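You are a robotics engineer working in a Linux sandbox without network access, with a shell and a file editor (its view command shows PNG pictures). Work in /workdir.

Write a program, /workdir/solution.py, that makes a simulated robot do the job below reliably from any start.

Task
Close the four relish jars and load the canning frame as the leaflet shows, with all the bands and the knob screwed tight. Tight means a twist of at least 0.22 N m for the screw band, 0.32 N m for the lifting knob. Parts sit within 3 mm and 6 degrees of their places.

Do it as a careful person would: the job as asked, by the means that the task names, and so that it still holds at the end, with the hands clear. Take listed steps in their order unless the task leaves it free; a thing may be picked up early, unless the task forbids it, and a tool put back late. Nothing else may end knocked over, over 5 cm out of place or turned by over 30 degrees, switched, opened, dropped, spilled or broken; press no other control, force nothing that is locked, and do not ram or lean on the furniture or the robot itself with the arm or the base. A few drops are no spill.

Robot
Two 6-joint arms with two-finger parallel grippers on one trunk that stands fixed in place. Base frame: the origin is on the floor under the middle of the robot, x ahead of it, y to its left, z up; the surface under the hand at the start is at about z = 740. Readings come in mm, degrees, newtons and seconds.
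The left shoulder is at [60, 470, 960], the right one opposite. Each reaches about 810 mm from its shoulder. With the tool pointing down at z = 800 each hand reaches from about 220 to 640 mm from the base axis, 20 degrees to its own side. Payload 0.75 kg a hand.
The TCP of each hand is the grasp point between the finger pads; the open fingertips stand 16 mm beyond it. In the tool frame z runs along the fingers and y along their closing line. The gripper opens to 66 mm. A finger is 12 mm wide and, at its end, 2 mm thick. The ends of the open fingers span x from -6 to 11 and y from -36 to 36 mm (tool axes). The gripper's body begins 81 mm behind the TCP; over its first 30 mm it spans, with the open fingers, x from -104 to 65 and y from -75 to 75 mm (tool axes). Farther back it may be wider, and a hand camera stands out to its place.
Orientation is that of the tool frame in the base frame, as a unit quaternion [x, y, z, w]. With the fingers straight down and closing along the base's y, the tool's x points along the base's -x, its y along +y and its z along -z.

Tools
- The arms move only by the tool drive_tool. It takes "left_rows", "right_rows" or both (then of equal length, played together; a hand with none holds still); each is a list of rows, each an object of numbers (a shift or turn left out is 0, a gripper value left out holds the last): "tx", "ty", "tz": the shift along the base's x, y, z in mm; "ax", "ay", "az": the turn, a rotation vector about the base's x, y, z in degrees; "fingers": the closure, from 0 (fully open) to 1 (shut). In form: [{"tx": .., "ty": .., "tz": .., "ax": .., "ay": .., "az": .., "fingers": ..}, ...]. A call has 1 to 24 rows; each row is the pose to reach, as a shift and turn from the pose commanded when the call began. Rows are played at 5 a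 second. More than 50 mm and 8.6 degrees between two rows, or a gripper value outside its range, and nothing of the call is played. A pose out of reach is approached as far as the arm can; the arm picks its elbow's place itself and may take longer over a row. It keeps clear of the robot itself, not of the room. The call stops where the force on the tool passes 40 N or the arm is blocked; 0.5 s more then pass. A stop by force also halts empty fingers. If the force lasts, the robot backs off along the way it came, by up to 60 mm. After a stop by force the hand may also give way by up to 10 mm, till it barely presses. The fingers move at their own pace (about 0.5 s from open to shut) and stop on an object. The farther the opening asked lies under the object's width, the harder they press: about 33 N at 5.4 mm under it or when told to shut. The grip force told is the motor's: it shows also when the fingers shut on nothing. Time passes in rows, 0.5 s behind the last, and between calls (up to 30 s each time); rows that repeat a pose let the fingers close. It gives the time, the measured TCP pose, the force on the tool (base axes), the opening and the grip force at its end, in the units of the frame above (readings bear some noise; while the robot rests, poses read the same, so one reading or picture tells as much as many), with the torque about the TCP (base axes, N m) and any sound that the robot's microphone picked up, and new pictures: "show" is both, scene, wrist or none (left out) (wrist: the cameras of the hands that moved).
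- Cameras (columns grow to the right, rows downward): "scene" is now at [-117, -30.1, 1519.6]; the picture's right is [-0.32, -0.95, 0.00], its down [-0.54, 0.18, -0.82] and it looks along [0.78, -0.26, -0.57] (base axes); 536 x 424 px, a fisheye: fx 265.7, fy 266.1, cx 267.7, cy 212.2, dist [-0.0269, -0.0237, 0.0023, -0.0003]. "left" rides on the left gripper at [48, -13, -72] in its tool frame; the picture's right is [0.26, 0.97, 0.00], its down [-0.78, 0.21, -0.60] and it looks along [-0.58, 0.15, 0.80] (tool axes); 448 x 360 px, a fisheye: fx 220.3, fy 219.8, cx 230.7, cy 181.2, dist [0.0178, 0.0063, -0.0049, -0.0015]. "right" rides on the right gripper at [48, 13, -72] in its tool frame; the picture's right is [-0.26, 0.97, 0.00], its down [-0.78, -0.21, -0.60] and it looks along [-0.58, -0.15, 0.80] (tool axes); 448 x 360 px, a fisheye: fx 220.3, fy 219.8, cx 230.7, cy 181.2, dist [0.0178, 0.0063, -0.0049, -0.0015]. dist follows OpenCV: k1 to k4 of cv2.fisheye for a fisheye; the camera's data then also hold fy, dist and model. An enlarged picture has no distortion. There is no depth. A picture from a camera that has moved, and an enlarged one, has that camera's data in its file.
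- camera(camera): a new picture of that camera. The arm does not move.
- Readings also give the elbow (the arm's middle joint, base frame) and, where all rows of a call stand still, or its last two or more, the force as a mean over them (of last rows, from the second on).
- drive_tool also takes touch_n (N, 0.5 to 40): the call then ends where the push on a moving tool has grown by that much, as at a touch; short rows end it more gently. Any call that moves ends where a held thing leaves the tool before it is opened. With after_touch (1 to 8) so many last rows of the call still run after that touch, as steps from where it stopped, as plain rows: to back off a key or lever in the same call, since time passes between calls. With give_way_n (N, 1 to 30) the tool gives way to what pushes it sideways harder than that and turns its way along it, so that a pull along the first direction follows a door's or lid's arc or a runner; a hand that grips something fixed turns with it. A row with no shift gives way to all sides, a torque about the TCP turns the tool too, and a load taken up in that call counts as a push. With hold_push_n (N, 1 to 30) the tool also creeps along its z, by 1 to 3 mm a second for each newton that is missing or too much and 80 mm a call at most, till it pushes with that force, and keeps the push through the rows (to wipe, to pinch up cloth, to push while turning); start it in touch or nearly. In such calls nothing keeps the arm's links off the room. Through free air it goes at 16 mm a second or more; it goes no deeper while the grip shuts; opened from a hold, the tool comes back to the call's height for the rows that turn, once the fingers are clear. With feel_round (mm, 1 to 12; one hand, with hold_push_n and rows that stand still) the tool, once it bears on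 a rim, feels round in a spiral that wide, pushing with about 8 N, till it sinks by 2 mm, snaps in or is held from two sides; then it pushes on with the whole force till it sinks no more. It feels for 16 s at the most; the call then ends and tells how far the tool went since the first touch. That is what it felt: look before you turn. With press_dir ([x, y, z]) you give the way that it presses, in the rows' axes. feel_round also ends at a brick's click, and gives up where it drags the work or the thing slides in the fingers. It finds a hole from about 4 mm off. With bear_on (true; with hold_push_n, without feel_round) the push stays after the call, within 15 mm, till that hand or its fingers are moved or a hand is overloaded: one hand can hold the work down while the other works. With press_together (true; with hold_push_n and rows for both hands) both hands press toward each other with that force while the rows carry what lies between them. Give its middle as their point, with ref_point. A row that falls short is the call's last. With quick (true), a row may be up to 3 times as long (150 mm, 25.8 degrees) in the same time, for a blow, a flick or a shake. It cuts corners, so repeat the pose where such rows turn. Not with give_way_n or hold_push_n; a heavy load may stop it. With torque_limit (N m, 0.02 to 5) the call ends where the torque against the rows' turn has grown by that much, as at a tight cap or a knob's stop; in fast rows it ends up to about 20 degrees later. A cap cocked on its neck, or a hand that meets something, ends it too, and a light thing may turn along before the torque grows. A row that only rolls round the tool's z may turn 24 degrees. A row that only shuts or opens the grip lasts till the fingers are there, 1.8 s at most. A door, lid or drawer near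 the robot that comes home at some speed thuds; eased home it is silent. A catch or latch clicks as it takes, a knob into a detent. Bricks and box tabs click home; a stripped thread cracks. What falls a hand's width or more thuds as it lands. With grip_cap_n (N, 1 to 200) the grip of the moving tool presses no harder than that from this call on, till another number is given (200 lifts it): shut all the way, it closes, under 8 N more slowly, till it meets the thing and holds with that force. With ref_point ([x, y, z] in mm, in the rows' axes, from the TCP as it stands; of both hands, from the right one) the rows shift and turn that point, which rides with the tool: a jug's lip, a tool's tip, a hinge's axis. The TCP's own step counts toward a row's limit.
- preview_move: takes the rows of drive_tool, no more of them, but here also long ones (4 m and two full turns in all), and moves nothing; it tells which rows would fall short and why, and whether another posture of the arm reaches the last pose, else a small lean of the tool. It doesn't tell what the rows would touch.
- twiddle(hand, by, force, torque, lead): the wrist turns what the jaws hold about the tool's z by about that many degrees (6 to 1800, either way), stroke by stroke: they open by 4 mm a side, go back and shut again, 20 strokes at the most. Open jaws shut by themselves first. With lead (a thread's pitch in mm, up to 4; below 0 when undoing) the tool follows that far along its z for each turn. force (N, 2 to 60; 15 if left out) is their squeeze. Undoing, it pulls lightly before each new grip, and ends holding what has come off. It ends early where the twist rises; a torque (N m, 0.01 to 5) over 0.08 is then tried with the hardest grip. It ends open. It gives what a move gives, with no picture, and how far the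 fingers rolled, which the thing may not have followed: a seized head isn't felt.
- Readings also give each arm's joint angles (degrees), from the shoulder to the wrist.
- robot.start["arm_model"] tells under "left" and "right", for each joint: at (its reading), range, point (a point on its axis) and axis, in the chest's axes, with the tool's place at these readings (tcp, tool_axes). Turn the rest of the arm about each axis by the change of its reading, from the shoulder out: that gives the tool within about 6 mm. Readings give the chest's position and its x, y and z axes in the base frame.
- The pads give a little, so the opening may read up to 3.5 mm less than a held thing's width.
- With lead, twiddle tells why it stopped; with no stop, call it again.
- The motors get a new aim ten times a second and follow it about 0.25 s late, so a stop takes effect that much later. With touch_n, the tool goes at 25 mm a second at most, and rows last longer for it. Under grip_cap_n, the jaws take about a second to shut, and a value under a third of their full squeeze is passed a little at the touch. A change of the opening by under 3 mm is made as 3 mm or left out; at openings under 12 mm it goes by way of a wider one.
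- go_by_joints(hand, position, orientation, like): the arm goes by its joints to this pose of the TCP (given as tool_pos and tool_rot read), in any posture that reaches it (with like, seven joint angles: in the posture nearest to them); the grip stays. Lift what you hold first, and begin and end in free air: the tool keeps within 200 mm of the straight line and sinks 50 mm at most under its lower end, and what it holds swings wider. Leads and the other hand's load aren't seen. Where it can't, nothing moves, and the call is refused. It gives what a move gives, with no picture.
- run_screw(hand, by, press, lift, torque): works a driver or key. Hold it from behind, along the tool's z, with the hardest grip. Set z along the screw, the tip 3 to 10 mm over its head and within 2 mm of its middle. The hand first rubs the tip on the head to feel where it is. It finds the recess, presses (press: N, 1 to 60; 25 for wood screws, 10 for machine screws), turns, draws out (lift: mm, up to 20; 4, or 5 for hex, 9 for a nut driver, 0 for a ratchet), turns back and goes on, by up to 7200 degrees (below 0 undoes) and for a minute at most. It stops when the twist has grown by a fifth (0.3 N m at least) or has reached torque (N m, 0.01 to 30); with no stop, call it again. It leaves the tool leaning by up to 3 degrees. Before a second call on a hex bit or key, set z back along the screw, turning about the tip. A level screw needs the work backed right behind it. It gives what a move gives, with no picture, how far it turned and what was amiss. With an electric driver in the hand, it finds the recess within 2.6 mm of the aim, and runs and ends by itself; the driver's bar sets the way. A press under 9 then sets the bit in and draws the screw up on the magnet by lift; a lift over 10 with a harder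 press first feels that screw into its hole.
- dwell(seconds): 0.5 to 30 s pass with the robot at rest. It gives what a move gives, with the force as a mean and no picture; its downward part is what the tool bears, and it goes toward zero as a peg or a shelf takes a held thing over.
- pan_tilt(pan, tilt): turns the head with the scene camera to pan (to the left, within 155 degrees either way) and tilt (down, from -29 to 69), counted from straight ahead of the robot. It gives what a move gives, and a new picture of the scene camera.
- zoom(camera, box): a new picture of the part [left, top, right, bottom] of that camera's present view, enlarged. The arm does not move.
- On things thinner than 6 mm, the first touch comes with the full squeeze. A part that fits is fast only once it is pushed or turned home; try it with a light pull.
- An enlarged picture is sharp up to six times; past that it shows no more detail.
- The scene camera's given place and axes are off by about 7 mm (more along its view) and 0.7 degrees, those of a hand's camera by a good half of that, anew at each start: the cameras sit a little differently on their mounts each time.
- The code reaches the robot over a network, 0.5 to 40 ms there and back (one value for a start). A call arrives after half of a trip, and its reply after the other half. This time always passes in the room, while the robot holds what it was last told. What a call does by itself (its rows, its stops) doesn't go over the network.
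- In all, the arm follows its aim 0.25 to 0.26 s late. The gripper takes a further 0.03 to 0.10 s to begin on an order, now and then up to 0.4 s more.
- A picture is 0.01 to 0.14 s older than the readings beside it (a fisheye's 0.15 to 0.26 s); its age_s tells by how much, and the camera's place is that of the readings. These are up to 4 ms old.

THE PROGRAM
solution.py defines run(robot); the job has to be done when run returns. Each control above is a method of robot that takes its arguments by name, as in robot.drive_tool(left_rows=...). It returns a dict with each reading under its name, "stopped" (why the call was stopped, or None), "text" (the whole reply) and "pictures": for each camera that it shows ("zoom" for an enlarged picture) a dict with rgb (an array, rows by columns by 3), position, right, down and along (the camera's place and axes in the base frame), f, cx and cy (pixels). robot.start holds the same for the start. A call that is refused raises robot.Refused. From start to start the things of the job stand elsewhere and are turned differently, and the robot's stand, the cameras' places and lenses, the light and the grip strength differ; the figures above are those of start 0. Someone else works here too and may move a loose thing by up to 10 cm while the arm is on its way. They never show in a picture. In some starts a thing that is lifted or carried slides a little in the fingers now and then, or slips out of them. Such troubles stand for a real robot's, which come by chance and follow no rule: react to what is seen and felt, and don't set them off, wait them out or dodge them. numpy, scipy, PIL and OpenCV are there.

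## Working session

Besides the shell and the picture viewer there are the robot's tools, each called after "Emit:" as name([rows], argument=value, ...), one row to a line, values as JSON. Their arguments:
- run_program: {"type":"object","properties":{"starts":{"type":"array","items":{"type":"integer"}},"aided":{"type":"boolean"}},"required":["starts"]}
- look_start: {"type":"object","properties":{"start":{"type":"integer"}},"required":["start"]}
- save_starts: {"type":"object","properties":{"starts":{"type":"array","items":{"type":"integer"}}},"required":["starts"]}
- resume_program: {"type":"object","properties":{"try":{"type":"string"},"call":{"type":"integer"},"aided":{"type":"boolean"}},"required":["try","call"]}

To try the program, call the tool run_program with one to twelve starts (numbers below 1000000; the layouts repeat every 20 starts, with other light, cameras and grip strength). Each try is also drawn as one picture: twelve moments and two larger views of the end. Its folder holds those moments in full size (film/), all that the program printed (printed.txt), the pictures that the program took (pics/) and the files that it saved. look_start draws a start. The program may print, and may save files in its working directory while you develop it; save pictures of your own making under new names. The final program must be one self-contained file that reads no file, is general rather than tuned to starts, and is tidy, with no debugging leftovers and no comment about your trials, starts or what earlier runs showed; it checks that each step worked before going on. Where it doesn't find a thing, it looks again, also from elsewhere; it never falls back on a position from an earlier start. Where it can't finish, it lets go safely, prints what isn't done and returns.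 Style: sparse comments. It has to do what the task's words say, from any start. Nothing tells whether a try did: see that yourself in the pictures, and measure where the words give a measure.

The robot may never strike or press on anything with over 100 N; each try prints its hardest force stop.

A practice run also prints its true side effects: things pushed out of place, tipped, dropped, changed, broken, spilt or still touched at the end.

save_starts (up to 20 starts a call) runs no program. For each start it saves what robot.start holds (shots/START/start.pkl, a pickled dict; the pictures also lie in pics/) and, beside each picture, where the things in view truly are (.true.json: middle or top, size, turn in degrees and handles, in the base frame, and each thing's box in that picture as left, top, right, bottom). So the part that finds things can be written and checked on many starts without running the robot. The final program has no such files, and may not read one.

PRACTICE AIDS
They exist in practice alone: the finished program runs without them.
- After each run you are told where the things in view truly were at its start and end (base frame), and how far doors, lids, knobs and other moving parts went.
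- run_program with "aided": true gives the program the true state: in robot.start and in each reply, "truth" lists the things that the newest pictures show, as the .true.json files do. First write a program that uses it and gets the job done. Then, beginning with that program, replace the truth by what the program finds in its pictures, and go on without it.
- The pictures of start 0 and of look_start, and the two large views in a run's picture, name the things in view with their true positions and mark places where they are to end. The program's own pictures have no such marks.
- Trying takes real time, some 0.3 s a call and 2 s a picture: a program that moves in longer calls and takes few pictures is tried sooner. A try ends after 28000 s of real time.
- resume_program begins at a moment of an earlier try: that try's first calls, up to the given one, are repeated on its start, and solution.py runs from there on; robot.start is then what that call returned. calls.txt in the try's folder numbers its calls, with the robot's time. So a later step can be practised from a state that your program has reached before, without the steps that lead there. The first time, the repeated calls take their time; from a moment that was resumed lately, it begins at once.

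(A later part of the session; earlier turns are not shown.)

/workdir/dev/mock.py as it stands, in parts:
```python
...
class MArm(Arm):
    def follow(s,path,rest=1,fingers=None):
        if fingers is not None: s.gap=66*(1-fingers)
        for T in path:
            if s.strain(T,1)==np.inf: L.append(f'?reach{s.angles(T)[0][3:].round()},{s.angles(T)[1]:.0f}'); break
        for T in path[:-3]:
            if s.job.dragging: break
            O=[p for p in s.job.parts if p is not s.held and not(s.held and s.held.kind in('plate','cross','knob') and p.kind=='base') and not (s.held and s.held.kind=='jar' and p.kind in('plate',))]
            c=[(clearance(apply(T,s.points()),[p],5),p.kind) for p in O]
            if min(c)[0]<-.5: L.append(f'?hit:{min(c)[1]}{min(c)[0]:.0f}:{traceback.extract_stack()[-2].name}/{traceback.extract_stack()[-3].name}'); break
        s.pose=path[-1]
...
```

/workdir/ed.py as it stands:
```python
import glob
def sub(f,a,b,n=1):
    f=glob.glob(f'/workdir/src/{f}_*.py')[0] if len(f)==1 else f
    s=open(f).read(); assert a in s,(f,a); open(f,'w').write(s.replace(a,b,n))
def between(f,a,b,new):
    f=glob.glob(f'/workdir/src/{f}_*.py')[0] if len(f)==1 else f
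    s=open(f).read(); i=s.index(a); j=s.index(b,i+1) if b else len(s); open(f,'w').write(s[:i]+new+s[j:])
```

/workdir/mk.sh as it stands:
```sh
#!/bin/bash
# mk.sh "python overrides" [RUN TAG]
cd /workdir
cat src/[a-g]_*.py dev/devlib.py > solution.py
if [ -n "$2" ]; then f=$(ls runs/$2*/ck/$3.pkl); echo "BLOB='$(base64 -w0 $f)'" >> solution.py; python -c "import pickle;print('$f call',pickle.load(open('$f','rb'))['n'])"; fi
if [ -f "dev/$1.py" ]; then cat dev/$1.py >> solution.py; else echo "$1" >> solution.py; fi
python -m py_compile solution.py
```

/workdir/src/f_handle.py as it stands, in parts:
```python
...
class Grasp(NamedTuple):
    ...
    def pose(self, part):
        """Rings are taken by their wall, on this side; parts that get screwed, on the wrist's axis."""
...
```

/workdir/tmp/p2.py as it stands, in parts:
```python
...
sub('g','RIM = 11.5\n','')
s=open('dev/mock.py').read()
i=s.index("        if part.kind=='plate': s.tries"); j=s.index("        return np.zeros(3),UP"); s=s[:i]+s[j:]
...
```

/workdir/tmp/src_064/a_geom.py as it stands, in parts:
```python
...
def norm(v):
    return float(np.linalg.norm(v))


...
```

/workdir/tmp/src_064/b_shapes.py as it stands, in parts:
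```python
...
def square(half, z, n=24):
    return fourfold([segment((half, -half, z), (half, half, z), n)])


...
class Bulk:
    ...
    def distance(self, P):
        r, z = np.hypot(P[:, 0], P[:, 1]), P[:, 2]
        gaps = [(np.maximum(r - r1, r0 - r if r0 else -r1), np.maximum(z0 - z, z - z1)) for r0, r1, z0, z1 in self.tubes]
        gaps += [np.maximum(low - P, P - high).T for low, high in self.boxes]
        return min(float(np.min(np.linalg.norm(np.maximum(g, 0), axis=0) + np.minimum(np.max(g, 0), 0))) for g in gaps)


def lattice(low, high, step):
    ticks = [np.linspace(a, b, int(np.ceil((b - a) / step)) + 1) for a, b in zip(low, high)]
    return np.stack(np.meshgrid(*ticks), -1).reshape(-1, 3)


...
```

```bash
cd /workdir; python - <<'E'
from ed import *
sub('dev/mock.py',"if s.job.dragging: break","if s.job.dragging or traceback.extract_stack()[-3].name=='take': break")
E
ps aux --sort=-%cpu | head -4 | cut -c1-150; export OMP_NUM_THREADS=1 OPENBLAS_NUM_THREADS=1; python -m cProfile -s cumtime dev/mock.py 8 2>&1 | grep -v "^fetch\|^drag" | head -42 | cut -c1-330
```

```text
USER       PID %CPU %MEM    VSZ   RSS TTY      STAT START   TIME COMMAND
root      1381  0.5  0.0      0     0 ?        I    02:40   1:02 [kdamond.0]
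root         1  0.4  0.3  65516 13796 ?        S<Ll 01:27   1:12 /process_api --firecracker-init --addr 0.0.0.0:2024 --max-ws-buffer-size 32768 --bloc
8 [425.  -4.] 240s sw480,420,570,560,400,500 sw480,420,570,560,400,500 DRAGr30>713 p45 DRAGl40>570 j0 j0 j10 DRAGl0>474 jL35 j0 r0 r0 rL10 r0 rL20 r0 rR15 rL25 r0 lR15 l20 lR15 l20 lR15 l25 lR15 l20 bR15 b20 bR25 b15 bR15 b25 bR15 b20 cR15 cL30 c10 kR15 kL20 k0 [515. 336.]
         120021542 function calls (119691274 primitive calls) in 241.002 seconds

   Ordered by: cumulative time

   ncalls  tottime  percall  cumtime  percall filename:lineno(function)
    517/1    0.043    0.000  241.015  241.015 {built-in method builtins.exec}
        1    0.002    0.002  241.015  241.015 mock.py:1(<module>)
        1    0.000    0.000  239.325  239.325 <string>:495(work)
       38    0.001    0.000  239.142    6.293 <string>:486(advance)
       19    0.002    0.000  216.725   11.407 <string>:265(fetch)
   158534    4.227    0.000  184.998    0.001 <string>:210(clearance)
     5097    0.325    0.000  171.445    0.034 <string>:92(best)
       54    0.052    0.001  169.088    3.131 <string>:138(plan)
724488/413254    0.647    0.000  146.821    0.000 {built-in method builtins.min}
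   350264   27.506    0.000  145.951    0.000 <string>:161(distance)
      429    0.167    0.000  128.447    0.299 <string>:124(staging)
      411    0.005    0.000  122.564    0.298 <string>:280(<lambda>)
  1852981   14.224    0.000  117.908    0.000 <string>:165(<genexpr>)
        1    0.000    0.000  107.401  107.401 <string>:413(place_cross)
  5256959  100.660    0.000  100.660    0.000 {method 'reduce' of 'numpy.ufunc' objects}
    66091    0.416    0.000   98.068    0.001 {built-in method builtins.all}
    14319    0.041    0.000   74.591    0.005 <string>:215(passable)
    11288    0.075    0.000   74.022    0.007 <string>:67(room)
    45084    0.471    0.000   73.644    0.002 <string>:72(<genexpr>)
    58218    0.144    0.000   67.984    0.001 <string>:217(<genexpr>)
  3006304    3.441    0.000   66.324    0.000 fromnumeric.py:69(_wrapreduction)
  1503539    1.247    0.000   63.647    0.000 fromnumeric.py:3052(max)
  6075535   17.536    0.000   50.820    0.000 _linalg.py:2623(norm)
     1379    0.089    0.000   50.199    0.036 <string>:78(route)
        4    0.001    0.000   42.664   10.666 <string>:209(place_ring)
       18    0.002    0.000   37.363    2.076 <string>:247(set_down)
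        4    0.000    0.000   29.155    7.289 <string>:290(place_lid)
       35    0.117    0.003   28.713    0.820 <string>:109(free_spots)
        4    0.001    0.000   27.876    6.969 <string>:347(place_band)
   101/78    0.003    0.000   20.956    0.269 <string>:172(travel)
   204283    0.908    0.000   20.412    0.000 <string>:181(strain)
  4418853    3.425    0.000   19.604    0.000 <string>:50(norm)
   204283    3.102    0.000   19.394    0.000 <string>:169(angles)
    26227    0.047    0.000   13.365    0.001 <string>:209(passes)
   154283    0.104    0.000   13.267    0.000 <string>:210(<genexpr>)
     5063    0.494    0.000   13.117    0.003 <string>:196(path)
```

```bash
cd /workdir; cat > tmp/p3.py <<'E'
from ed import *
between('b','    def distance(','def lattice(','''    def distance(self, P, enough):
        """The least signed distance of the points, given as three rows, unless that is more than enough."""
        low, high = P.min(1) - max(enough, 0), P.max(1) + max(enough, 0)
        gaps = [np.maximum(a[:, None] - P, P - b[:, None]) for a, b in self.boxes if (a < high).all() and (b > low).all()]
        for r0, r1, z0, z1 in self.tubes:
            if z1 > low[2]:
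                r = np.sqrt(P[0] ** 2 + P[1] ** 2)
                gaps.append(np.array([np.maximum(r - r1, r0 - r if r0 else -r1), np.maximum(z0 - P[2], P[2] - z1)]))
        for gap in gaps:
            deepest = gap.max(0).min()
            enough = min(enough, deepest if deepest < 0 else np.sqrt(np.square(np.maximum(gap, 0)).sum(0).min()))
        return float(enough)


''')
between('b','    low, high = P[:, :2].min(0)',None,'''    P = np.ascontiguousarray(P.T)
    low, high = P[:2].min(1), P[:2].max(1)
    middles = np.reshape([part.at[:2] for part in parts], (-1, 2))
    for part, away in zip(parts, np.linalg.norm(np.clip(middles, low, high) - middles, axis=1)):
        if away < part.bulk.radius + enough + 20:
            enough = part.bulk.distance(part.pose[:3, :3].T @ (P - part.at[:, None]), enough)
    return enough
''')
E
python tmp/p3.py; grep -n "distance(" src/*.py dev/util.py dev/mock.py; export OMP_NUM_THREADS=1 OPENBLAS_NUM_THREADS=1; python -m cProfile -s tottime dev/mock.py 8 2>&1 | grep -v "^fetch\|^drag" | head -22 | cut -c1-330
```

```text
src/b_shapes.py:161:    def distance(self, P, enough):
src/b_shapes.py:224:            enough = part.bulk.distance(part.pose[:3, :3].T @ (P - part.at[:, None]), enough)
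8 [425.  -4.] 75s sw480,420,570,560,400,500 sw480,420,570,560,400,500 DRAGr30>713 p45 DRAGl40>570 j0 j0 j10 DRAGl0>474 jL35 j0 r0 r0 rL10 r0 rL20 r0 rR15 rL25 r0 lR15 l20 lR15 l20 lR15 l25 lR15 l20 bR15 b20 bR25 b15 bR15 b25 bR15 b20 cR15 cL30 c10 kR15 kL20 k0 [515. 336.]
         77043523 function calls (76838253 primitive calls) in 75.749 seconds

   Ordered by: internal time

   ncalls  tottime  percall  cumtime  percall filename:lineno(function)
   350264    8.724    0.000   15.939    0.000 <string>:161(distance)
  3384883    6.905    0.000   12.130    0.000 _linalg.py:2623(norm)
  4212019    5.853    0.000    5.853    0.000 {method 'reduce' of 'numpy.ufunc' objects}
   979768    4.823    0.000    4.823    0.000 {Rodrigues}
   158534    3.686    0.000   23.717    0.000 <string>:217(clearance)
   554738    3.185    0.000    3.438    0.000 <string>:42(apply)
   204283    2.831    0.000   17.833    0.000 <string>:169(angles)
  2417205    2.493    0.000   12.280    0.000 <string>:120(<genexpr>)
  3072384    2.249    0.000   13.008    0.000 <string>:50(norm)
  3072385    2.073    0.000    2.073    0.000 {method 'dot' of 'numpy.ndarray' objects}
   248936    1.889    0.000    2.700    0.000 _index_tricks_impl.py:344(__getitem__)
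   777291    1.541    0.000    1.541    0.000 _methods.py:98(_clip)
   979768    1.125    0.000    6.496    0.000 <string>:18(rot)
  2016235    1.068    0.000    1.068    0.000 {built-in method numpy.array}
   147225    1.031    0.000    3.795    0.000 <string>:190(drawn_in)
   567117    1.025    0.000    2.469    0.000 fromnumeric.py:41(_wrapit)
```

```bash
cd /workdir; ./mk.sh "G['max']=12"
```

```text
(no output)
```

Emit:
run_program(starts=[25,27,30,31,34,35,38,39,20,22,28,17], aided=true)

```text
start 25: the program ran to its end; ended at 2051 s after 1751 calls; force stops 0; side effects: none; picture: runs/068_start25/film.png
truly, at the start (base frame, mm): canning frame base middle [577.0, 134.0, 799.0], turned -98.0 degrees; jar spacer plate middle [595.0, 333.0, 765.0], turned -93.0 degrees; corn relish jar middle [641.0, 476.0, 778.0], turned 145.0 degrees; sealing ring middle [426.0, 301.0, 750.0], turned -91.0 degrees; jar lid middle [595.0, -231.0, 746.0], turned -33.0 degrees; corn relish jar middle [609.0, 600.0, 778.0], turned 152.0 degrees; sealing ring middle [427.0, 223.0, 750.0], turned -89.0 degrees; jar lid middle [411.0, -31.0, 746.0], turned -126.0 degrees; corn relish jar middle [429.0, 390.0, 778.0], turned -114.0 degrees; sealing ring middle [423.0, 158.0, 750.0], turned -93.0 degrees; jar lid middle [597.0, -331.0, 746.0], turned 40.0 degrees; corn relish jar middle [542.0, 483.0, 778.0], turned -174.0 degrees; sealing ring middle [404.0, 77.0, 748.0], turned -93.0 degrees; jar lid middle [412.0, -176.0, 746.0], turned 177.0 degrees; hold-down cross middle [626.0, -102.0, 749.0], turned -93.0 degrees; screw band middle [498.0, -18.0, 749.0], turned 79.0 degrees
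truly, at the end (base frame, mm): canning frame base middle [501.0, 481.0, 799.0], turned -78.0 degrees; jar spacer plate middle [501.0, 480.0, 771.0], turned -78.0 degrees; corn relish jar middle [534.0, 529.0, 784.0], turned -66.0 degrees; sealing ring middle [471.0, 432.0, 820.0], turned 52.0 degrees; jar lid middle [534.0, 529.0, 822.0], turned 147.0 degrees; corn relish jar middle [551.0, 448.0, 784.0], turned -73.0 degrees; sealing ring middle [453.0, 513.0, 820.0], turned 38.0 degrees; jar lid middle [471.0, 431.0, 822.0], turned 53.0 degrees; corn relish jar middle [471.0, 432.0, 784.0], turned 59.0 degrees; sealing ring middle [534.0, 529.0, 820.0], turned -152.0 degrees; corn relish jar middle [452.0, 513.0, 784.0], turned -97.0 degrees; jar lid middle [453.0, 513.0, 822.0], turned -50.0 degrees; hold-down cross middle [502.0, 481.0, 839.0], turned 12.0 degrees; screw band middle [471.0, 432.0, 821.0], turned 177.0 degrees; screw band middle [452.0, 513.0, 821.0], turned 124.0 degrees; screw band middle [534.0, 529.0, 821.0], turned -170.0 degrees
308 trouble the base is not where it was
last knob1 real 3328

start 27: the program ran to its end; ended at 2249 s after 1915 calls; force stops 1, the hardest at 40 N; side effects: none; picture: runs/068_start27/film.png
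truly, at the start (base frame, mm): canning frame base middle [582.0, 68.0, 799.0], turned -109.0 degrees; jar spacer plate middle [612.0, 299.0, 765.0], turned -87.0 degrees; corn relish jar middle [737.0, 432.0, 778.0], turned -175.0 degrees; sealing ring middle [439.0, 318.0, 742.0], turned -87.0 degrees; jar lid middle [395.0, -87.0, 746.0], turned 64.0 degrees; corn relish jar middle [437.0, 517.0, 778.0], turned 26.0 degrees; sealing ring middle [447.0, 227.0, 748.0], turned -88.0 degrees; jar lid middle [492.0, -294.0, 746.0], turned 84.0 degrees; corn relish jar middle [442.0, 406.0, 778.0], turned 39.0 degrees; sealing ring middle [408.0, 111.0, 749.0], turned -87.0 degrees; jar lid middle [420.0, -264.0, 746.0], turned -74.0 degrees; corn relish jar middle [679.0, 532.0, 778.0], turned -92.0 degrees; sealing ring middle [403.0, 6.0, 746.0], turned -95.0 degrees; jar lid middle [443.0, -389.0, 746.0], turned -91.0 degrees; hold-down cross middle [628.0, -131.0, 749.0], turned -85.0 degrees; screw band middle [723.0, -309.0, 749.0], turned 158.0 degrees
truly, at the end (base frame, mm): canning frame base middle [527.0, 452.0, 799.0], turned -113.0 degrees; jar spacer plate middle [527.0, 452.0, 771.0], turned -114.0 degrees; sealing ring middle [548.0, 398.0, 820.0], turned 37.0 degrees; jar lid middle [548.0, 398.0, 822.0], turned -114.0 degrees; corn relish jar middle [473.0, 431.0, 784.0], turned -177.0 degrees; sealing ring middle [472.0, 431.0, 820.0], turned 107.0 degrees; jar lid middle [505.0, 506.0, 822.0], turned -48.0 degrees; corn relish jar middle [505.0, 507.0, 784.0], turned 179.0 degrees; sealing ring middle [505.0, 506.0, 820.0], turned 162.0 degrees; jar lid middle [472.0, 431.0, 822.0], turned 120.0 degrees; corn relish jar middle [548.0,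 398.0, 784.0], turned 3.0 degrees; sealing ring middle [581.0, 474.0, 820.0], turned 19.0 degrees; jar lid middle [582.0, 474.0, 822.0], turned 128.0 degrees; hold-down cross middle [526.0, 453.0, 839.0], turned -23.0 degrees; screw band middle [505.0, 507.0, 821.0], turned -79.0 degrees; screw band middle [548.0, 398.0, 821.0], turned 158.0 degrees
705 trouble the lid does not sit as it should
818 trouble stopped in row 1 (left hand): the force on the tool passed its limit at 40 N (the readings are from after the stop); the commanded pose is now the measured one
1667 trouble stopped in row 5 (left hand): the held thing left the tool; the commanded pose is now the measured one
last knob1 real 3428

start 30: the program ran to its end; ended at 2002 s after 1693 calls; force stops 0; side effects: none; picture: runs/068_start30/film.png
truly, at the start (base frame, mm): canning frame base middle [602.0, 86.0, 799.0], turned -97.0 degrees; jar spacer plate middle [597.0, 297.0, 765.0], turned -85.0 degrees; corn relish jar middle [653.0, 525.0, 778.0], turned -162.0 degrees; sealing ring middle [425.0, 265.0, 750.0], turned -90.0 degrees; jar lid middle [413.0, -45.0, 746.0], turned -108.0 degrees; corn relish jar middle [418.0, 443.0, 778.0], turned -24.0 degrees; sealing ring middle [423.0, 200.0, 750.0], turned -83.0 degrees; jar lid middle [714.0, -253.0, 746.0], turned 87.0 degrees; corn relish jar middle [551.0, 439.0, 778.0], turned 64.0 degrees; sealing ring middle [419.0, 123.0, 750.0], turned -88.0 degrees; jar lid middle [402.0, -279.0, 746.0], turned 154.0 degrees; corn relish jar middle [452.0, 335.0, 778.0], turned 9.0 degrees; sealing ring middle [406.0, 53.0, 748.0], turned -85.0 degrees; jar lid middle [636.0, -337.0, 746.0], turned 162.0 degrees; hold-down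 cross middle [637.0, -106.0, 749.0], turned -92.0 degrees; screw band middle [486.0, -72.0, 749.0], turned 88.0 degrees
truly, at the end (base frame, mm): canning frame base middle [527.0, 410.0, 799.0], turned -95.0 degrees; jar spacer plate middle [527.0, 410.0, 771.0], turned -96.0 degrees; corn relish jar middle [565.0, 366.0, 784.0], turned -22.0 degrees; sealing ring middle [490.0, 456.0, 820.0], turned 30.0 degrees; jar lid middle [490.0, 456.0, 822.0], turned 70.0 degrees; corn relish jar middle [573.0, 447.0, 784.0], turned 111.0 degrees; sealing ring middle [483.0, 374.0, 820.0], turned 64.0 degrees; corn relish jar middle [483.0, 374.0, 784.0], turned -140.0 degrees; sealing ring middle [573.0, 447.0, 820.0], turned 122.0 degrees; jar lid middle [483.0, 374.0, 822.0], turned -15.0 degrees; corn relish jar middle [490.0, 456.0, 784.0], turned 130.0 degrees; sealing ring middle [565.0, 366.0, 820.0], turned 142.0 degrees; jar lid middle [565.0, 366.0, 822.0], turned 33.0 degrees; hold-down cross middle [528.0, 411.0, 839.0], turned -95.0 degrees; screw band middle [490.0, 456.0, 821.0], turned 156.0 degrees; screw band middle [573.0, 447.0, 821.0], turned 25.0 degrees
422 trouble the ring is not where it was
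602 trouble the lid does not lie in the fingers as it should
last knob1 real 3133

start 31: the program ran to its end; ended at 2148 s after 1834 calls; force stops 2, the hardest at 44 N; side effects: none; picture: runs/068_start31/film.png
truly, at the start (base frame, mm): canning frame base middle [497.0, -33.0, 799.0], turned -91.0 degrees; jar spacer plate middle [494.0, 204.0, 765.0], turned -98.0 degrees; corn relish jar middle [599.0, 361.0, 778.0], turned 7.0 degrees; sealing ring middle [346.0, 191.0, 746.0], turned -85.0 degrees; jar lid middle [351.0, -257.0, 746.0], turned 1.0 degrees; corn relish jar middle [512.0, 387.0, 778.0], turned 40.0 degrees; sealing ring middle [305.0, 79.0, 748.0], turned -85.0 degrees; jar lid middle [308.0, -166.0, 746.0], turned 59.0 degrees; corn relish jar middle [349.0, 320.0, 778.0], turned 98.0 degrees; sealing ring middle [325.0, 2.0, 750.0], turned -92.0 degrees; jar lid middle [326.0, -511.0, 746.0], turned -37.0 degrees; corn relish jar middle [372.0, 407.0, 778.0], turned -90.0 degrees; sealing ring middle [302.0, -81.0, 747.0], turned -92.0 degrees; jar lid middle [540.0, -452.0, 746.0], turned -59.0 degrees; hold-down cross middle [530.0, -230.0, 749.0], turned -90.0 degrees; screw band middle [309.0, -384.0, 749.0], turned 157.0 degrees
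truly, at the end (base frame, mm): canning frame base middle [481.0, 324.0, 799.0], turned -98.0 degrees; jar spacer plate middle [481.0, 323.0, 771.0], turned -98.0 degrees; corn relish jar middle [516.0, 278.0, 784.0], turned -178.0 degrees; sealing ring middle [446.0, 370.0, 820.0], turned 52.0 degrees; jar lid middle [528.0, 358.0, 822.0], turned -166.0 degrees; corn relish jar middle [528.0, 358.0, 784.0], turned -154.0 degrees; sealing ring middle [528.0, 358.0, 820.0], turned 138.0 degrees; corn relish jar middle [446.0, 370.0, 784.0], turned -113.0 degrees; jar lid middle [435.0, 287.0, 822.0], turned -173.0 degrees; corn relish jar middle [435.0, 287.0, 784.0], turned 88.0 degrees; jar lid middle [516.0, 278.0, 822.0], turned 135.0 degrees; hold-down cross middle [482.0, 324.0, 839.0], turned -98.0 degrees; screw band middle [516.0, 278.0, 821.0], turned -116.0 degrees; screw band middle [528.0, 358.0, 821.0], turned -85.0 degrees; screw band middle [446.0, 370.0, 821.0], turned -162.0 degrees; screw band middle [435.0, 287.0, 821.0], turned -151.0 degrees
458 trouble stopped in row 1 (left hand): the held thing left the tool; the commanded pose is now the measured one
last knob1 real 3417

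start 34: the program ran to its end; ended at 2012 s after 1694 calls; force stops 0; side effects: none; picture: runs/068_start34/film.png
truly, at the start (base frame, mm): canning frame base middle [468.0, -80.0, 799.0], turned 0.0 degrees; jar spacer plate middle [490.0, 124.0, 765.0], turned -94.0 degrees; corn relish jar middle [597.0, 274.0, 778.0], turned 43.0 degrees; sealing ring middle [330.0, 102.0, 750.0], turned -88.0 degrees; jar lid middle [312.0, -288.0, 746.0], turned -6.0 degrees; corn relish jar middle [341.0, 358.0, 778.0], turned 94.0 degrees; sealing ring middle [325.0, 37.0, 750.0], turned -90.0 degrees; jar lid middle [484.0, -398.0, 746.0], turned -88.0 degrees; corn relish jar middle [310.0, 195.0, 778.0], turned -71.0 degrees; sealing ring middle [306.0, -51.0, 749.0], turned -90.0 degrees; jar lid middle [296.0, -371.0, 746.0], turned -169.0 degrees; corn relish jar middle [585.0, 394.0, 778.0], turned 98.0 degrees; sealing ring middle [301.0, -144.0, 746.0], turned -96.0 degrees; jar lid middle [324.0, -525.0, 746.0], turned 102.0 degrees; hold-down cross middle [530.0, -288.0, 749.0], turned -92.0 degrees; screw band middle [407.0, -222.0, 749.0], turned 75.0 degrees
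truly, at the end (base frame, mm): canning frame base middle [459.0, 325.0, 799.0], turned -3.0 degrees; jar spacer plate middle [459.0, 324.0, 771.0], turned -93.0 degrees; corn relish jar middle [503.0, 364.0, 784.0], turned -66.0 degrees; sealing ring middle [417.0, 287.0, 820.0], turned 117.0 degrees; jar lid middle [417.0, 287.0, 822.0], turned 165.0 degrees; corn relish jar middle [420.0, 368.0, 784.0], turned -136.0 degrees; jar lid middle [499.0, 283.0, 822.0], turned 125.0 degrees; corn relish jar middle [417.0, 286.0, 784.0], turned 139.0 degrees; corn relish jar middle [499.0, 282.0, 784.0], turned -90.0 degrees; jar lid middle [503.0, 364.0, 822.0], turned -7.0 degrees; hold-down cross middle [459.0, 325.0, 839.0], turned -3.0 degrees; screw band middle [417.0, 286.0, 821.0], turned -177.0 degrees; screw band middle [420.0, 368.0, 821.0], turned 81.0 degrees; screw band middle [499.0, 282.0, 821.0], turned -34.0 degrees; screw band middle [503.0, 364.0, 821.0], turned 61.0 degrees; lifting knob middle [459.0, 325.0, 861.0], turned -66.0 degrees
491 trouble stopped in row 1 (right hand): the held thing left the tool; the commanded pose is now the measured one
last knob1 real 3175

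start 35: the program ran to its end; ended at 2071 s after 1733 calls; force stops 0; side effects: none; picture: runs/068_start35/film.png
truly, at the start (base frame, mm): canning frame base middle [558.0, 29.0, 799.0], turned -3.0 degrees; jar spacer plate middle [612.0, 235.0, 765.0], turned -90.0 degrees; corn relish jar middle [700.0, 447.0, 778.0], turned 152.0 degrees; sealing ring middle [477.0, 267.0, 742.0], turned -108.0 degrees; jar lid middle [412.0, -85.0, 746.0], turned -159.0 degrees; corn relish jar middle [589.0, 387.0, 778.0], turned 171.0 degrees; sealing ring middle [407.0, 137.0, 749.0], turned -86.0 degrees; jar lid middle [432.0, -167.0, 746.0], turned -2.0 degrees; corn relish jar middle [441.0, 459.0, 778.0], turned -57.0 degrees; sealing ring middle [425.0, 59.0, 750.0], turned -90.0 degrees; jar lid middle [398.0, -257.0, 746.0], turned 1.0 degrees; corn relish jar middle [469.0, 351.0, 778.0], turned 117.0 degrees; sealing ring middle [421.0, -10.0, 750.0], turned -92.0 degrees; jar lid middle [473.0, -462.0, 746.0], turned 159.0 degrees; hold-down cross middle [617.0, -159.0, 749.0], turned -86.0 degrees; screw band middle [505.0, -115.0, 749.0], turned 90.0 degrees
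truly, at the end (base frame, mm): canning frame base middle [528.0, 417.0, 799.0], turned 1.0 degrees; jar spacer plate middle [527.0, 417.0, 771.0], turned -90.0 degrees; corn relish jar middle [570.0, 377.0, 784.0], turned -128.0 degrees; sealing ring middle [486.0, 458.0, 820.0], turned 61.0 degrees; jar lid middle [486.0, 458.0, 822.0], turned 28.0 degrees; corn relish jar middle [488.0, 375.0, 784.0], turned -37.0 degrees; sealing ring middle [568.0, 458.0, 820.0], turned 117.0 degrees; jar lid middle [569.0, 458.0, 822.0], turned -171.0 degrees; corn relish jar middle [569.0, 458.0, 784.0], turned 1.0 degrees; sealing ring middle [488.0, 375.0, 820.0], turned 39.0 degrees; jar lid middle [488.0, 376.0, 822.0], turned -140.0 degrees; corn relish jar middle [486.0, 458.0, 784.0], turned -82.0 degrees; sealing ring middle [570.0, 376.0, 820.0], turned 122.0 degrees; jar lid middle [570.0, 377.0, 822.0], turned 53.0 degrees; hold-down cross middle [528.0, 417.0, 839.0], turned 1.0 degrees; screw band middle [486.0, 458.0, 821.0], turned 177.0 degrees
456 trouble stopped in row 3 (left hand): the held thing left the tool; the commanded pose is now the measured one
last knob1 real 3206

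start 38: the program ran to its end; ended at 1128 s after 861 calls; force stops 0; side effects: jar seal is still touched; picture: runs/068_start38/film.png
truly, at the start (base frame, mm): canning frame base middle [567.0, -32.0, 799.0], turned -87.0 degrees; jar spacer plate middle [580.0, 192.0, 765.0], turned 115.0 degrees; corn relish jar middle [743.0, 244.0, 778.0], turned -1.0 degrees; sealing ring middle [425.0, 165.0, 750.0], turned -90.0 degrees; jar lid middle [406.0, -282.0, 746.0], turned -119.0 degrees; corn relish jar middle [559.0, 394.0, 778.0], turned -73.0 degrees; sealing ring middle [404.0, 92.0, 748.0], turned -95.0 degrees; jar lid middle [400.0, -189.0, 746.0], turned -60.0 degrees; corn relish jar middle [703.0, 435.0, 778.0], turned -170.0 degrees; sealing ring middle [425.0, 9.0, 750.0], turned -90.0 degrees; jar lid middle [529.0, -365.0, 746.0], turned -109.0 degrees; corn relish jar middle [452.0, 395.0, 778.0], turned -117.0 degrees; sealing ring middle [409.0, -95.0, 746.0], turned -80.0 degrees; jar lid middle [549.0, -516.0, 746.0], turned 84.0 degrees; hold-down cross middle [629.0, -225.0, 749.0], turned -92.0 degrees; screw band middle [501.0, -165.0, 749.0], turned 87.0 degrees
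truly, at the end (base frame, mm): canning frame base middle [524.0, 343.0, 799.0], turned -93.0 degrees; jar spacer plate middle [524.0, 342.0, 771.0], turned -4.0 degrees; corn relish jar middle [568.0, 382.0, 784.0], turned 112.0 degrees; sealing ring middle [487.0, 384.0, 820.0], turned 67.0 degrees; jar lid middle [406.0, -282.0, 746.0], turned -119.0 degrees; corn relish jar middle [499.0, 469.0, 768.0], turned 87.0 degrees; sealing ring middle [482.0, 272.0, 895.0], turned 16.0 degrees; jar lid middle [400.0, -189.0, 746.0], turned -60.0 degrees; corn relish jar middle [563.0, 298.0, 784.0], turned 176.0 degrees; sealing ring middle [425.0, 9.0, 750.0], turned -90.0 degrees; jar lid middle [442.0, -344.0, 746.0], turned -110.0 degrees; corn relish jar middle [486.0, 385.0, 784.0], turned -114.0 degrees; sealing ring middle [409.0, -95.0, 746.0], turned -80.0 degrees; jar lid middle [549.0, -516.0, 746.0], turned 84.0 degrees; hold-down cross middle [629.0, -225.0, 749.0], turned -92.0 degrees; screw band middle [501.0, -165.0, 749.0], turned 87.0 degrees
77 trouble a pose is out of reach
206 trouble stopped in row 4 (left hand): the held thing left the tool; the commanded pose is now the measured one
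372 trouble a jar is missing
407 trouble a jar is missing
442 trouble a jar is missing
603 trouble the jar is not where it was
659 trouble the jar is not where it was
701 trouble the jar is not where it was
742 trouble the jar is not where it was
781 trouble the jar is not where it was
821 trouble the jar is not where it was
861 trouble the jar is not where it was
last ring1 real 1460

start 39: the program ran to its end; ended at 2099 s after 1809 calls; force stops 0; side effects: none; picture: runs/068_start39/film.png
truly, at the start (base frame, mm): canning frame base middle [510.0, 23.0, 799.0], turned -94.0 degrees; jar spacer plate middle [549.0, 231.0, 765.0], turned -96.0 degrees; corn relish jar middle [507.0, 491.0, 778.0], turned -171.0 degrees; sealing ring middle [349.0, 259.0, 746.0], turned -76.0 degrees; jar lid middle [375.0, -102.0, 746.0], turned 2.0 degrees; corn relish jar middle [620.0, 440.0, 778.0], turned -118.0 degrees; sealing ring middle [379.0, 160.0, 750.0], turned -94.0 degrees; jar lid middle [373.0, -204.0, 746.0], turned -78.0 degrees; corn relish jar middle [525.0, 379.0, 778.0], turned 31.0 degrees; sealing ring middle [372.0, 65.0, 750.0], turned -87.0 degrees; jar lid middle [446.0, -202.0, 746.0], turned -90.0 degrees; corn relish jar middle [432.0, 377.0, 778.0], turned -96.0 degrees; sealing ring middle [375.0, -1.0, 750.0], turned -85.0 degrees; jar lid middle [362.0, -412.0, 746.0], turned -67.0 degrees; hold-down cross middle [567.0, -170.0, 749.0], turned -88.0 degrees; screw band middle [447.0, -122.0, 749.0], turned 83.0 degrees
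truly, at the end (base frame, mm): canning frame base middle [505.0, 326.0, 799.0], turned -96.0 degrees; jar spacer plate middle [505.0, 326.0, 771.0], turned -96.0 degrees; corn relish jar middle [551.0, 362.0, 784.0], turned -28.0 degrees; sealing ring middle [469.0, 371.0, 820.0], turned 94.0 degrees; jar lid middle [469.0, 371.0, 822.0], turned 167.0 degrees; corn relish jar middle [540.0, 280.0, 784.0], turned -27.0 degrees; sealing ring middle [551.0, 363.0, 820.0], turned 140.0 degrees; jar lid middle [459.0, 290.0, 822.0], turned 62.0 degrees; corn relish jar middle [460.0, 290.0, 784.0], turned 178.0 degrees; sealing ring middle [459.0, 290.0, 820.0], turned 33.0 degrees; jar lid middle [551.0, 363.0, 822.0], turned 82.0 degrees; corn relish jar middle [470.0, 371.0, 784.0], turned 40.0 degrees; sealing ring middle [540.0, 280.0, 820.0], turned 61.0 degrees; jar lid middle [540.0, 281.0, 822.0], turned 68.0 degrees; hold-down cross middle [506.0, 326.0, 839.0], turned -97.0 degrees; screw band middle [470.0, 371.0, 821.0], turned 152.0 degrees
67 trouble the base is not where it was
829 trouble the lid does not sit as it should
last knob1 real 3347

start 20: the program ran to its end; ended at 2126 s after 1738 calls; force stops 0; side effects: none; picture: runs/068_start20/film.png
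truly, at the start (base frame, mm): canning frame base middle [576.0, -3.0, 799.0], turned -94.0 degrees; jar spacer plate middle [566.0, 228.0, 765.0], turned 8.0 degrees; corn relish jar middle [646.0, 394.0, 778.0], turned 3.0 degrees; sealing ring middle [405.0, 196.0, 746.0], turned -91.0 degrees; jar lid middle [409.0, -175.0, 746.0], turned -101.0 degrees; corn relish jar middle [524.0, 381.0, 778.0], turned -29.0 degrees; sealing ring middle [401.0, 89.0, 747.0], turned -90.0 degrees; jar lid middle [419.0, -286.0, 746.0], turned -86.0 degrees; corn relish jar middle [420.0, 412.0, 778.0], turned -178.0 degrees; sealing ring middle [429.0, -4.0, 750.0], turned -94.0 degrees; jar lid middle [654.0, -450.0, 746.0], turned 117.0 degrees; corn relish jar middle [729.0, 354.0, 778.0], turned 92.0 degrees; sealing ring middle [407.0, -88.0, 746.0], turned -92.0 degrees; jar lid middle [399.0, -519.0, 746.0], turned -151.0 degrees; hold-down cross middle [618.0, -231.0, 749.0], turned -93.0 degrees; screw band middle [499.0, -150.0, 749.0], turned 108.0 degrees
truly, at the end (base frame, mm): canning frame base middle [498.0, 334.0, 799.0], turned -100.0 degrees; jar spacer plate middle [498.0, 333.0, 771.0], turned -10.0 degrees; corn relish jar middle [546.0, 367.0, 784.0], turned 153.0 degrees; sealing ring middle [450.0, 300.0, 820.0], turned 100.0 degrees; jar lid middle [450.0, 300.0, 822.0], turned 43.0 degrees; corn relish jar middle [464.0, 381.0, 784.0], turned 123.0 degrees; sealing ring middle [464.0, 381.0, 820.0], turned 37.0 degrees; jar lid middle [464.0, 381.0, 822.0], turned 149.0 degrees; corn relish jar middle [451.0, 300.0, 784.0], turned -6.0 degrees; sealing ring middle [546.0, 367.0, 820.0], turned 90.0 degrees; corn relish jar middle [531.0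, 285.0, 784.0], turned 166.0 degrees; sealing ring middle [531.0, 285.0, 820.0], turned 115.0 degrees; jar lid middle [531.0, 284.0, 822.0], turned 141.0 degrees; hold-down cross middle [499.0, 334.0, 839.0], turned -100.0 degrees; screw band middle [451.0, 300.0, 821.0], turned -175.0 degrees; screw band middle [464.0, 381.0, 821.0], turned 176.0 degrees
135 trouble the base is not where it was
477 trouble the fingers missed the ring
last knob1 real 3213

start 22: the program ran to its end; ended at 2125 s after 1708 calls; force stops 0; side effects: none; picture: runs/068_start22/film.png
truly, at the start (base frame, mm): canning frame base middle [556.0, -20.0, 799.0], turned -95.0 degrees; jar spacer plate middle [578.0, 177.0, 765.0], turned -83.0 degrees; corn relish jar middle [726.0, 339.0, 778.0], turned 140.0 degrees; sealing ring middle [430.0, 224.0, 742.0], turned -100.0 degrees; jar lid middle [405.0, -494.0, 746.0], turned -99.0 degrees; corn relish jar middle [495.0, 443.0, 778.0], turned 149.0 degrees; sealing ring middle [425.0, 87.0, 750.0], turned -90.0 degrees; jar lid middle [526.0, -505.0, 746.0], turned 17.0 degrees; corn relish jar middle [603.0, 322.0, 778.0], turned -8.0 degrees; sealing ring middle [425.0, 9.0, 750.0], turned -90.0 degrees; jar lid middle [439.0, -377.0, 746.0], turned 67.0 degrees; corn relish jar middle [417.0, 334.0, 778.0], turned -170.0 degrees; sealing ring middle [423.0, -66.0, 750.0], turned -84.0 degrees; jar lid middle [490.0, -254.0, 746.0], turned 4.0 degrees; hold-down cross middle [630.0, -230.0, 749.0], turned -90.0 degrees; screw band middle [403.0, -171.0, 749.0], turned -19.0 degrees
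truly, at the end (base frame, mm): canning frame base middle [508.0, 354.0, 799.0], turned -96.0 degrees; jar spacer plate middle [508.0, 354.0, 771.0], turned 174.0 degrees; corn relish jar middle [543.0, 309.0, 784.0], turned 0.0 degrees; sealing ring middle [471.0, 399.0, 820.0], turned 51.0 degrees; jar lid middle [463.0, 317.0, 822.0], turned 161.0 degrees; corn relish jar middle [553.0, 390.0, 784.0], turned 179.0 degrees; sealing ring middle [553.0, 390.0, 820.0], turned 52.0 degrees; jar lid middle [542.0, 309.0, 822.0], turned -92.0 degrees; corn relish jar middle [463.0, 316.0, 784.0], turned 156.0 degrees; sealing ring middle [463.0, 317.0, 820.0], turned 21.0 degrees; jar lid middle [553.0, 390.0, 822.0], turned 18.0 degrees; corn relish jar middle [471.0, 399.0, 784.0], turned -45.0 degrees; sealing ring middle [543.0, 309.0, 820.0], turned 124.0 degrees; jar lid middle [471.0, 399.0, 822.0], turned -178.0 degrees; hold-down cross middle [509.0, 354.0, 839.0], turned -96.0 degrees; screw band middle [471.0, 399.0, 821.0], turned 3.0 degrees
last knob1 real 3293

start 28: the program ran to its end; ended at 2420 s after 2059 calls; force stops 0; side effects: none; picture: runs/068_start28/film.png
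truly, at the start (base frame, mm): canning frame base middle [591.0, -68.0, 799.0], turned -86.0 degrees; jar spacer plate middle [576.0, 154.0, 765.0], turned -79.0 degrees; corn relish jar middle [487.0, 307.0, 778.0], turned 37.0 degrees; sealing ring middle [424.0, 157.0, 747.0], turned -89.0 degrees; jar lid middle [430.0, -292.0, 746.0], turned -80.0 degrees; corn relish jar middle [636.0, 338.0, 778.0], turned -53.0 degrees; sealing ring middle [427.0, 46.0, 750.0], turned -94.0 degrees; jar lid middle [485.0, -410.0, 746.0], turned 166.0 degrees; corn relish jar middle [733.0, 304.0, 778.0], turned 26.0 degrees; sealing ring middle [425.0, -41.0, 750.0], turned -90.0 degrees; jar lid middle [393.0, -395.0, 746.0], turned 54.0 degrees; corn relish jar middle [400.0, 301.0, 778.0], turned -172.0 degrees; sealing ring middle [405.0, -137.0, 746.0], turned -91.0 degrees; jar lid middle [619.0, -577.0, 746.0], turned -69.0 degrees; hold-down cross middle [624.0, -258.0, 749.0], turned -83.0 degrees; screw band middle [503.0, -221.0, 749.0], turned 94.0 degrees
truly, at the end (base frame, mm): canning frame base middle [505.0, 320.0, 799.0], turned -112.0 degrees; jar spacer plate middle [505.0, 320.0, 771.0], turned 158.0 degrees; corn relish jar middle [482.0, 374.0, 784.0], turned 160.0 degrees; sealing ring middle [453.0, 297.0, 820.0], turned -3.0 degrees; jar lid middle [454.0, 297.0, 822.0], turned -55.0 degrees; corn relish jar middle [560.0, 342.0, 784.0], turned 3.0 degrees; sealing ring middle [560.0, 342.0, 820.0], turned 79.0 degrees; jar lid middle [528.0, 266.0, 822.0], turned 36.0 degrees; corn relish jar middle [528.0, 267.0, 784.0], turned -108.0 degrees; sealing ring middle [528.0, 267.0, 820.0], turned 60.0 degrees; jar lid middle [560.0, 342.0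, 822.0], turned -55.0 degrees; corn relish jar middle [453.0, 297.0, 784.0], turned -106.0 degrees; sealing ring middle [482.0, 374.0, 820.0], turned 102.0 degrees; hold-down cross middle [506.0, 320.0, 839.0], turned -22.0 degrees; screw band middle [453.0, 297.0, 821.0], turned 46.0 degrees; screw band middle [482.0, 374.0, 821.0], turned -60.0 degrees
267 trouble the base is not where it was
725 trouble the lid does not sit as it should
823 trouble the lid does not sit as it should
last knob1 real 3653

start 17: the program ran to its end; ended at 1052 s after 826 calls; force stops 0; side effects: jar broken; spilled 94 ml or g; jar seal is still touched; something was spilt; picture: runs/068_start17/film.png
truly, at the start (base frame, mm): canning frame base middle [611.0, -22.0, 799.0], turned -88.0 degrees; jar spacer plate middle [581.0, 173.0, 765.0], turned -6.0 degrees; corn relish jar middle [490.0, 315.0, 778.0], turned -94.0 degrees; sealing ring middle [407.0, 167.0, 749.0], turned -91.0 degrees; jar lid middle [497.0, -221.0, 746.0], turned -85.0 degrees; corn relish jar middle [735.0, 312.0, 778.0], turned 172.0 degrees; sealing ring middle [445.0, 86.0, 748.0], turned -84.0 degrees; jar lid middle [405.0, -146.0, 746.0], turned -128.0 degrees; corn relish jar middle [575.0, 330.0, 778.0], turned -178.0 degrees; sealing ring middle [442.0, 19.0, 749.0], turned -91.0 degrees; jar lid middle [402.0, -317.0, 746.0], turned -62.0 degrees; corn relish jar middle [388.0, 306.0, 778.0], turned 71.0 degrees; sealing ring middle [445.0, -65.0, 748.0], turned -84.0 degrees; jar lid middle [404.0, -490.0, 746.0], turned 94.0 degrees; hold-down cross middle [630.0, -230.0, 749.0], turned -90.0 degrees; screw band middle [713.0, -397.0, 749.0], turned 31.0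 degrees
truly, at the end (base frame, mm): canning frame base middle [519.0, 395.0, 799.0], turned -93.0 degrees; jar spacer plate middle [518.0, 395.0, 771.0], turned -93.0 degrees; corn relish jar middle [478.0, 436.0, 784.0], turned -97.0 degrees; sealing ring middle [474.0, 317.0, 896.0], turned 96.0 degrees; jar lid middle [497.0, -221.0, 746.0], turned -85.0 degrees; corn relish jar middle [560.0, 433.0, 784.0], turned 124.0 degrees; sealing ring middle [445.0, 86.0, 748.0], turned -84.0 degrees; jar lid middle [405.0, -146.0, 746.0], turned -128.0 degrees; corn relish jar middle [-8666.0, 3312.0, -60010.0], turned 105.0 degrees; sealing ring middle [442.0, 19.0, 749.0], turned -91.0 degrees; jar lid middle [402.0, -317.0, 746.0], turned -62.0 degrees; corn relish jar middle [555.0, 352.0, 784.0], turned 103.0 degrees; sealing ring middle [445.0, -65.0, 748.0], turned -84.0 degrees; jar lid middle [404.0, -490.0, 746.0], turned 94.0 degrees; hold-down cross middle [630.0, -230.0, 749.0], turned -90.0 degrees; screw band middle [713.0, -397.0, 749.0], turned 31.0 degrees
95 trouble stopped in row 4 (left hand): the held thing left the tool; the commanded pose is now the measured one
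219 trouble stopped in row 8 (left hand): the held thing left the tool; the commanded pose is now the measured one
370 trouble a jar is missing
487 trouble the jar is not where it was
493 trouble stopped in row 1 (left hand): the held thing left the tool; the commanded pose is now the measured one
538 trouble the jar is not where it was
596 trouble the jar is not where it was
651 trouble the jar is not where it was
706 trouble the jar is not where it was
746 trouble the jar is not where it was
787 trouble the jar is not where it was
826 trouble the jar is not where it was
last jar4 real 1417
```

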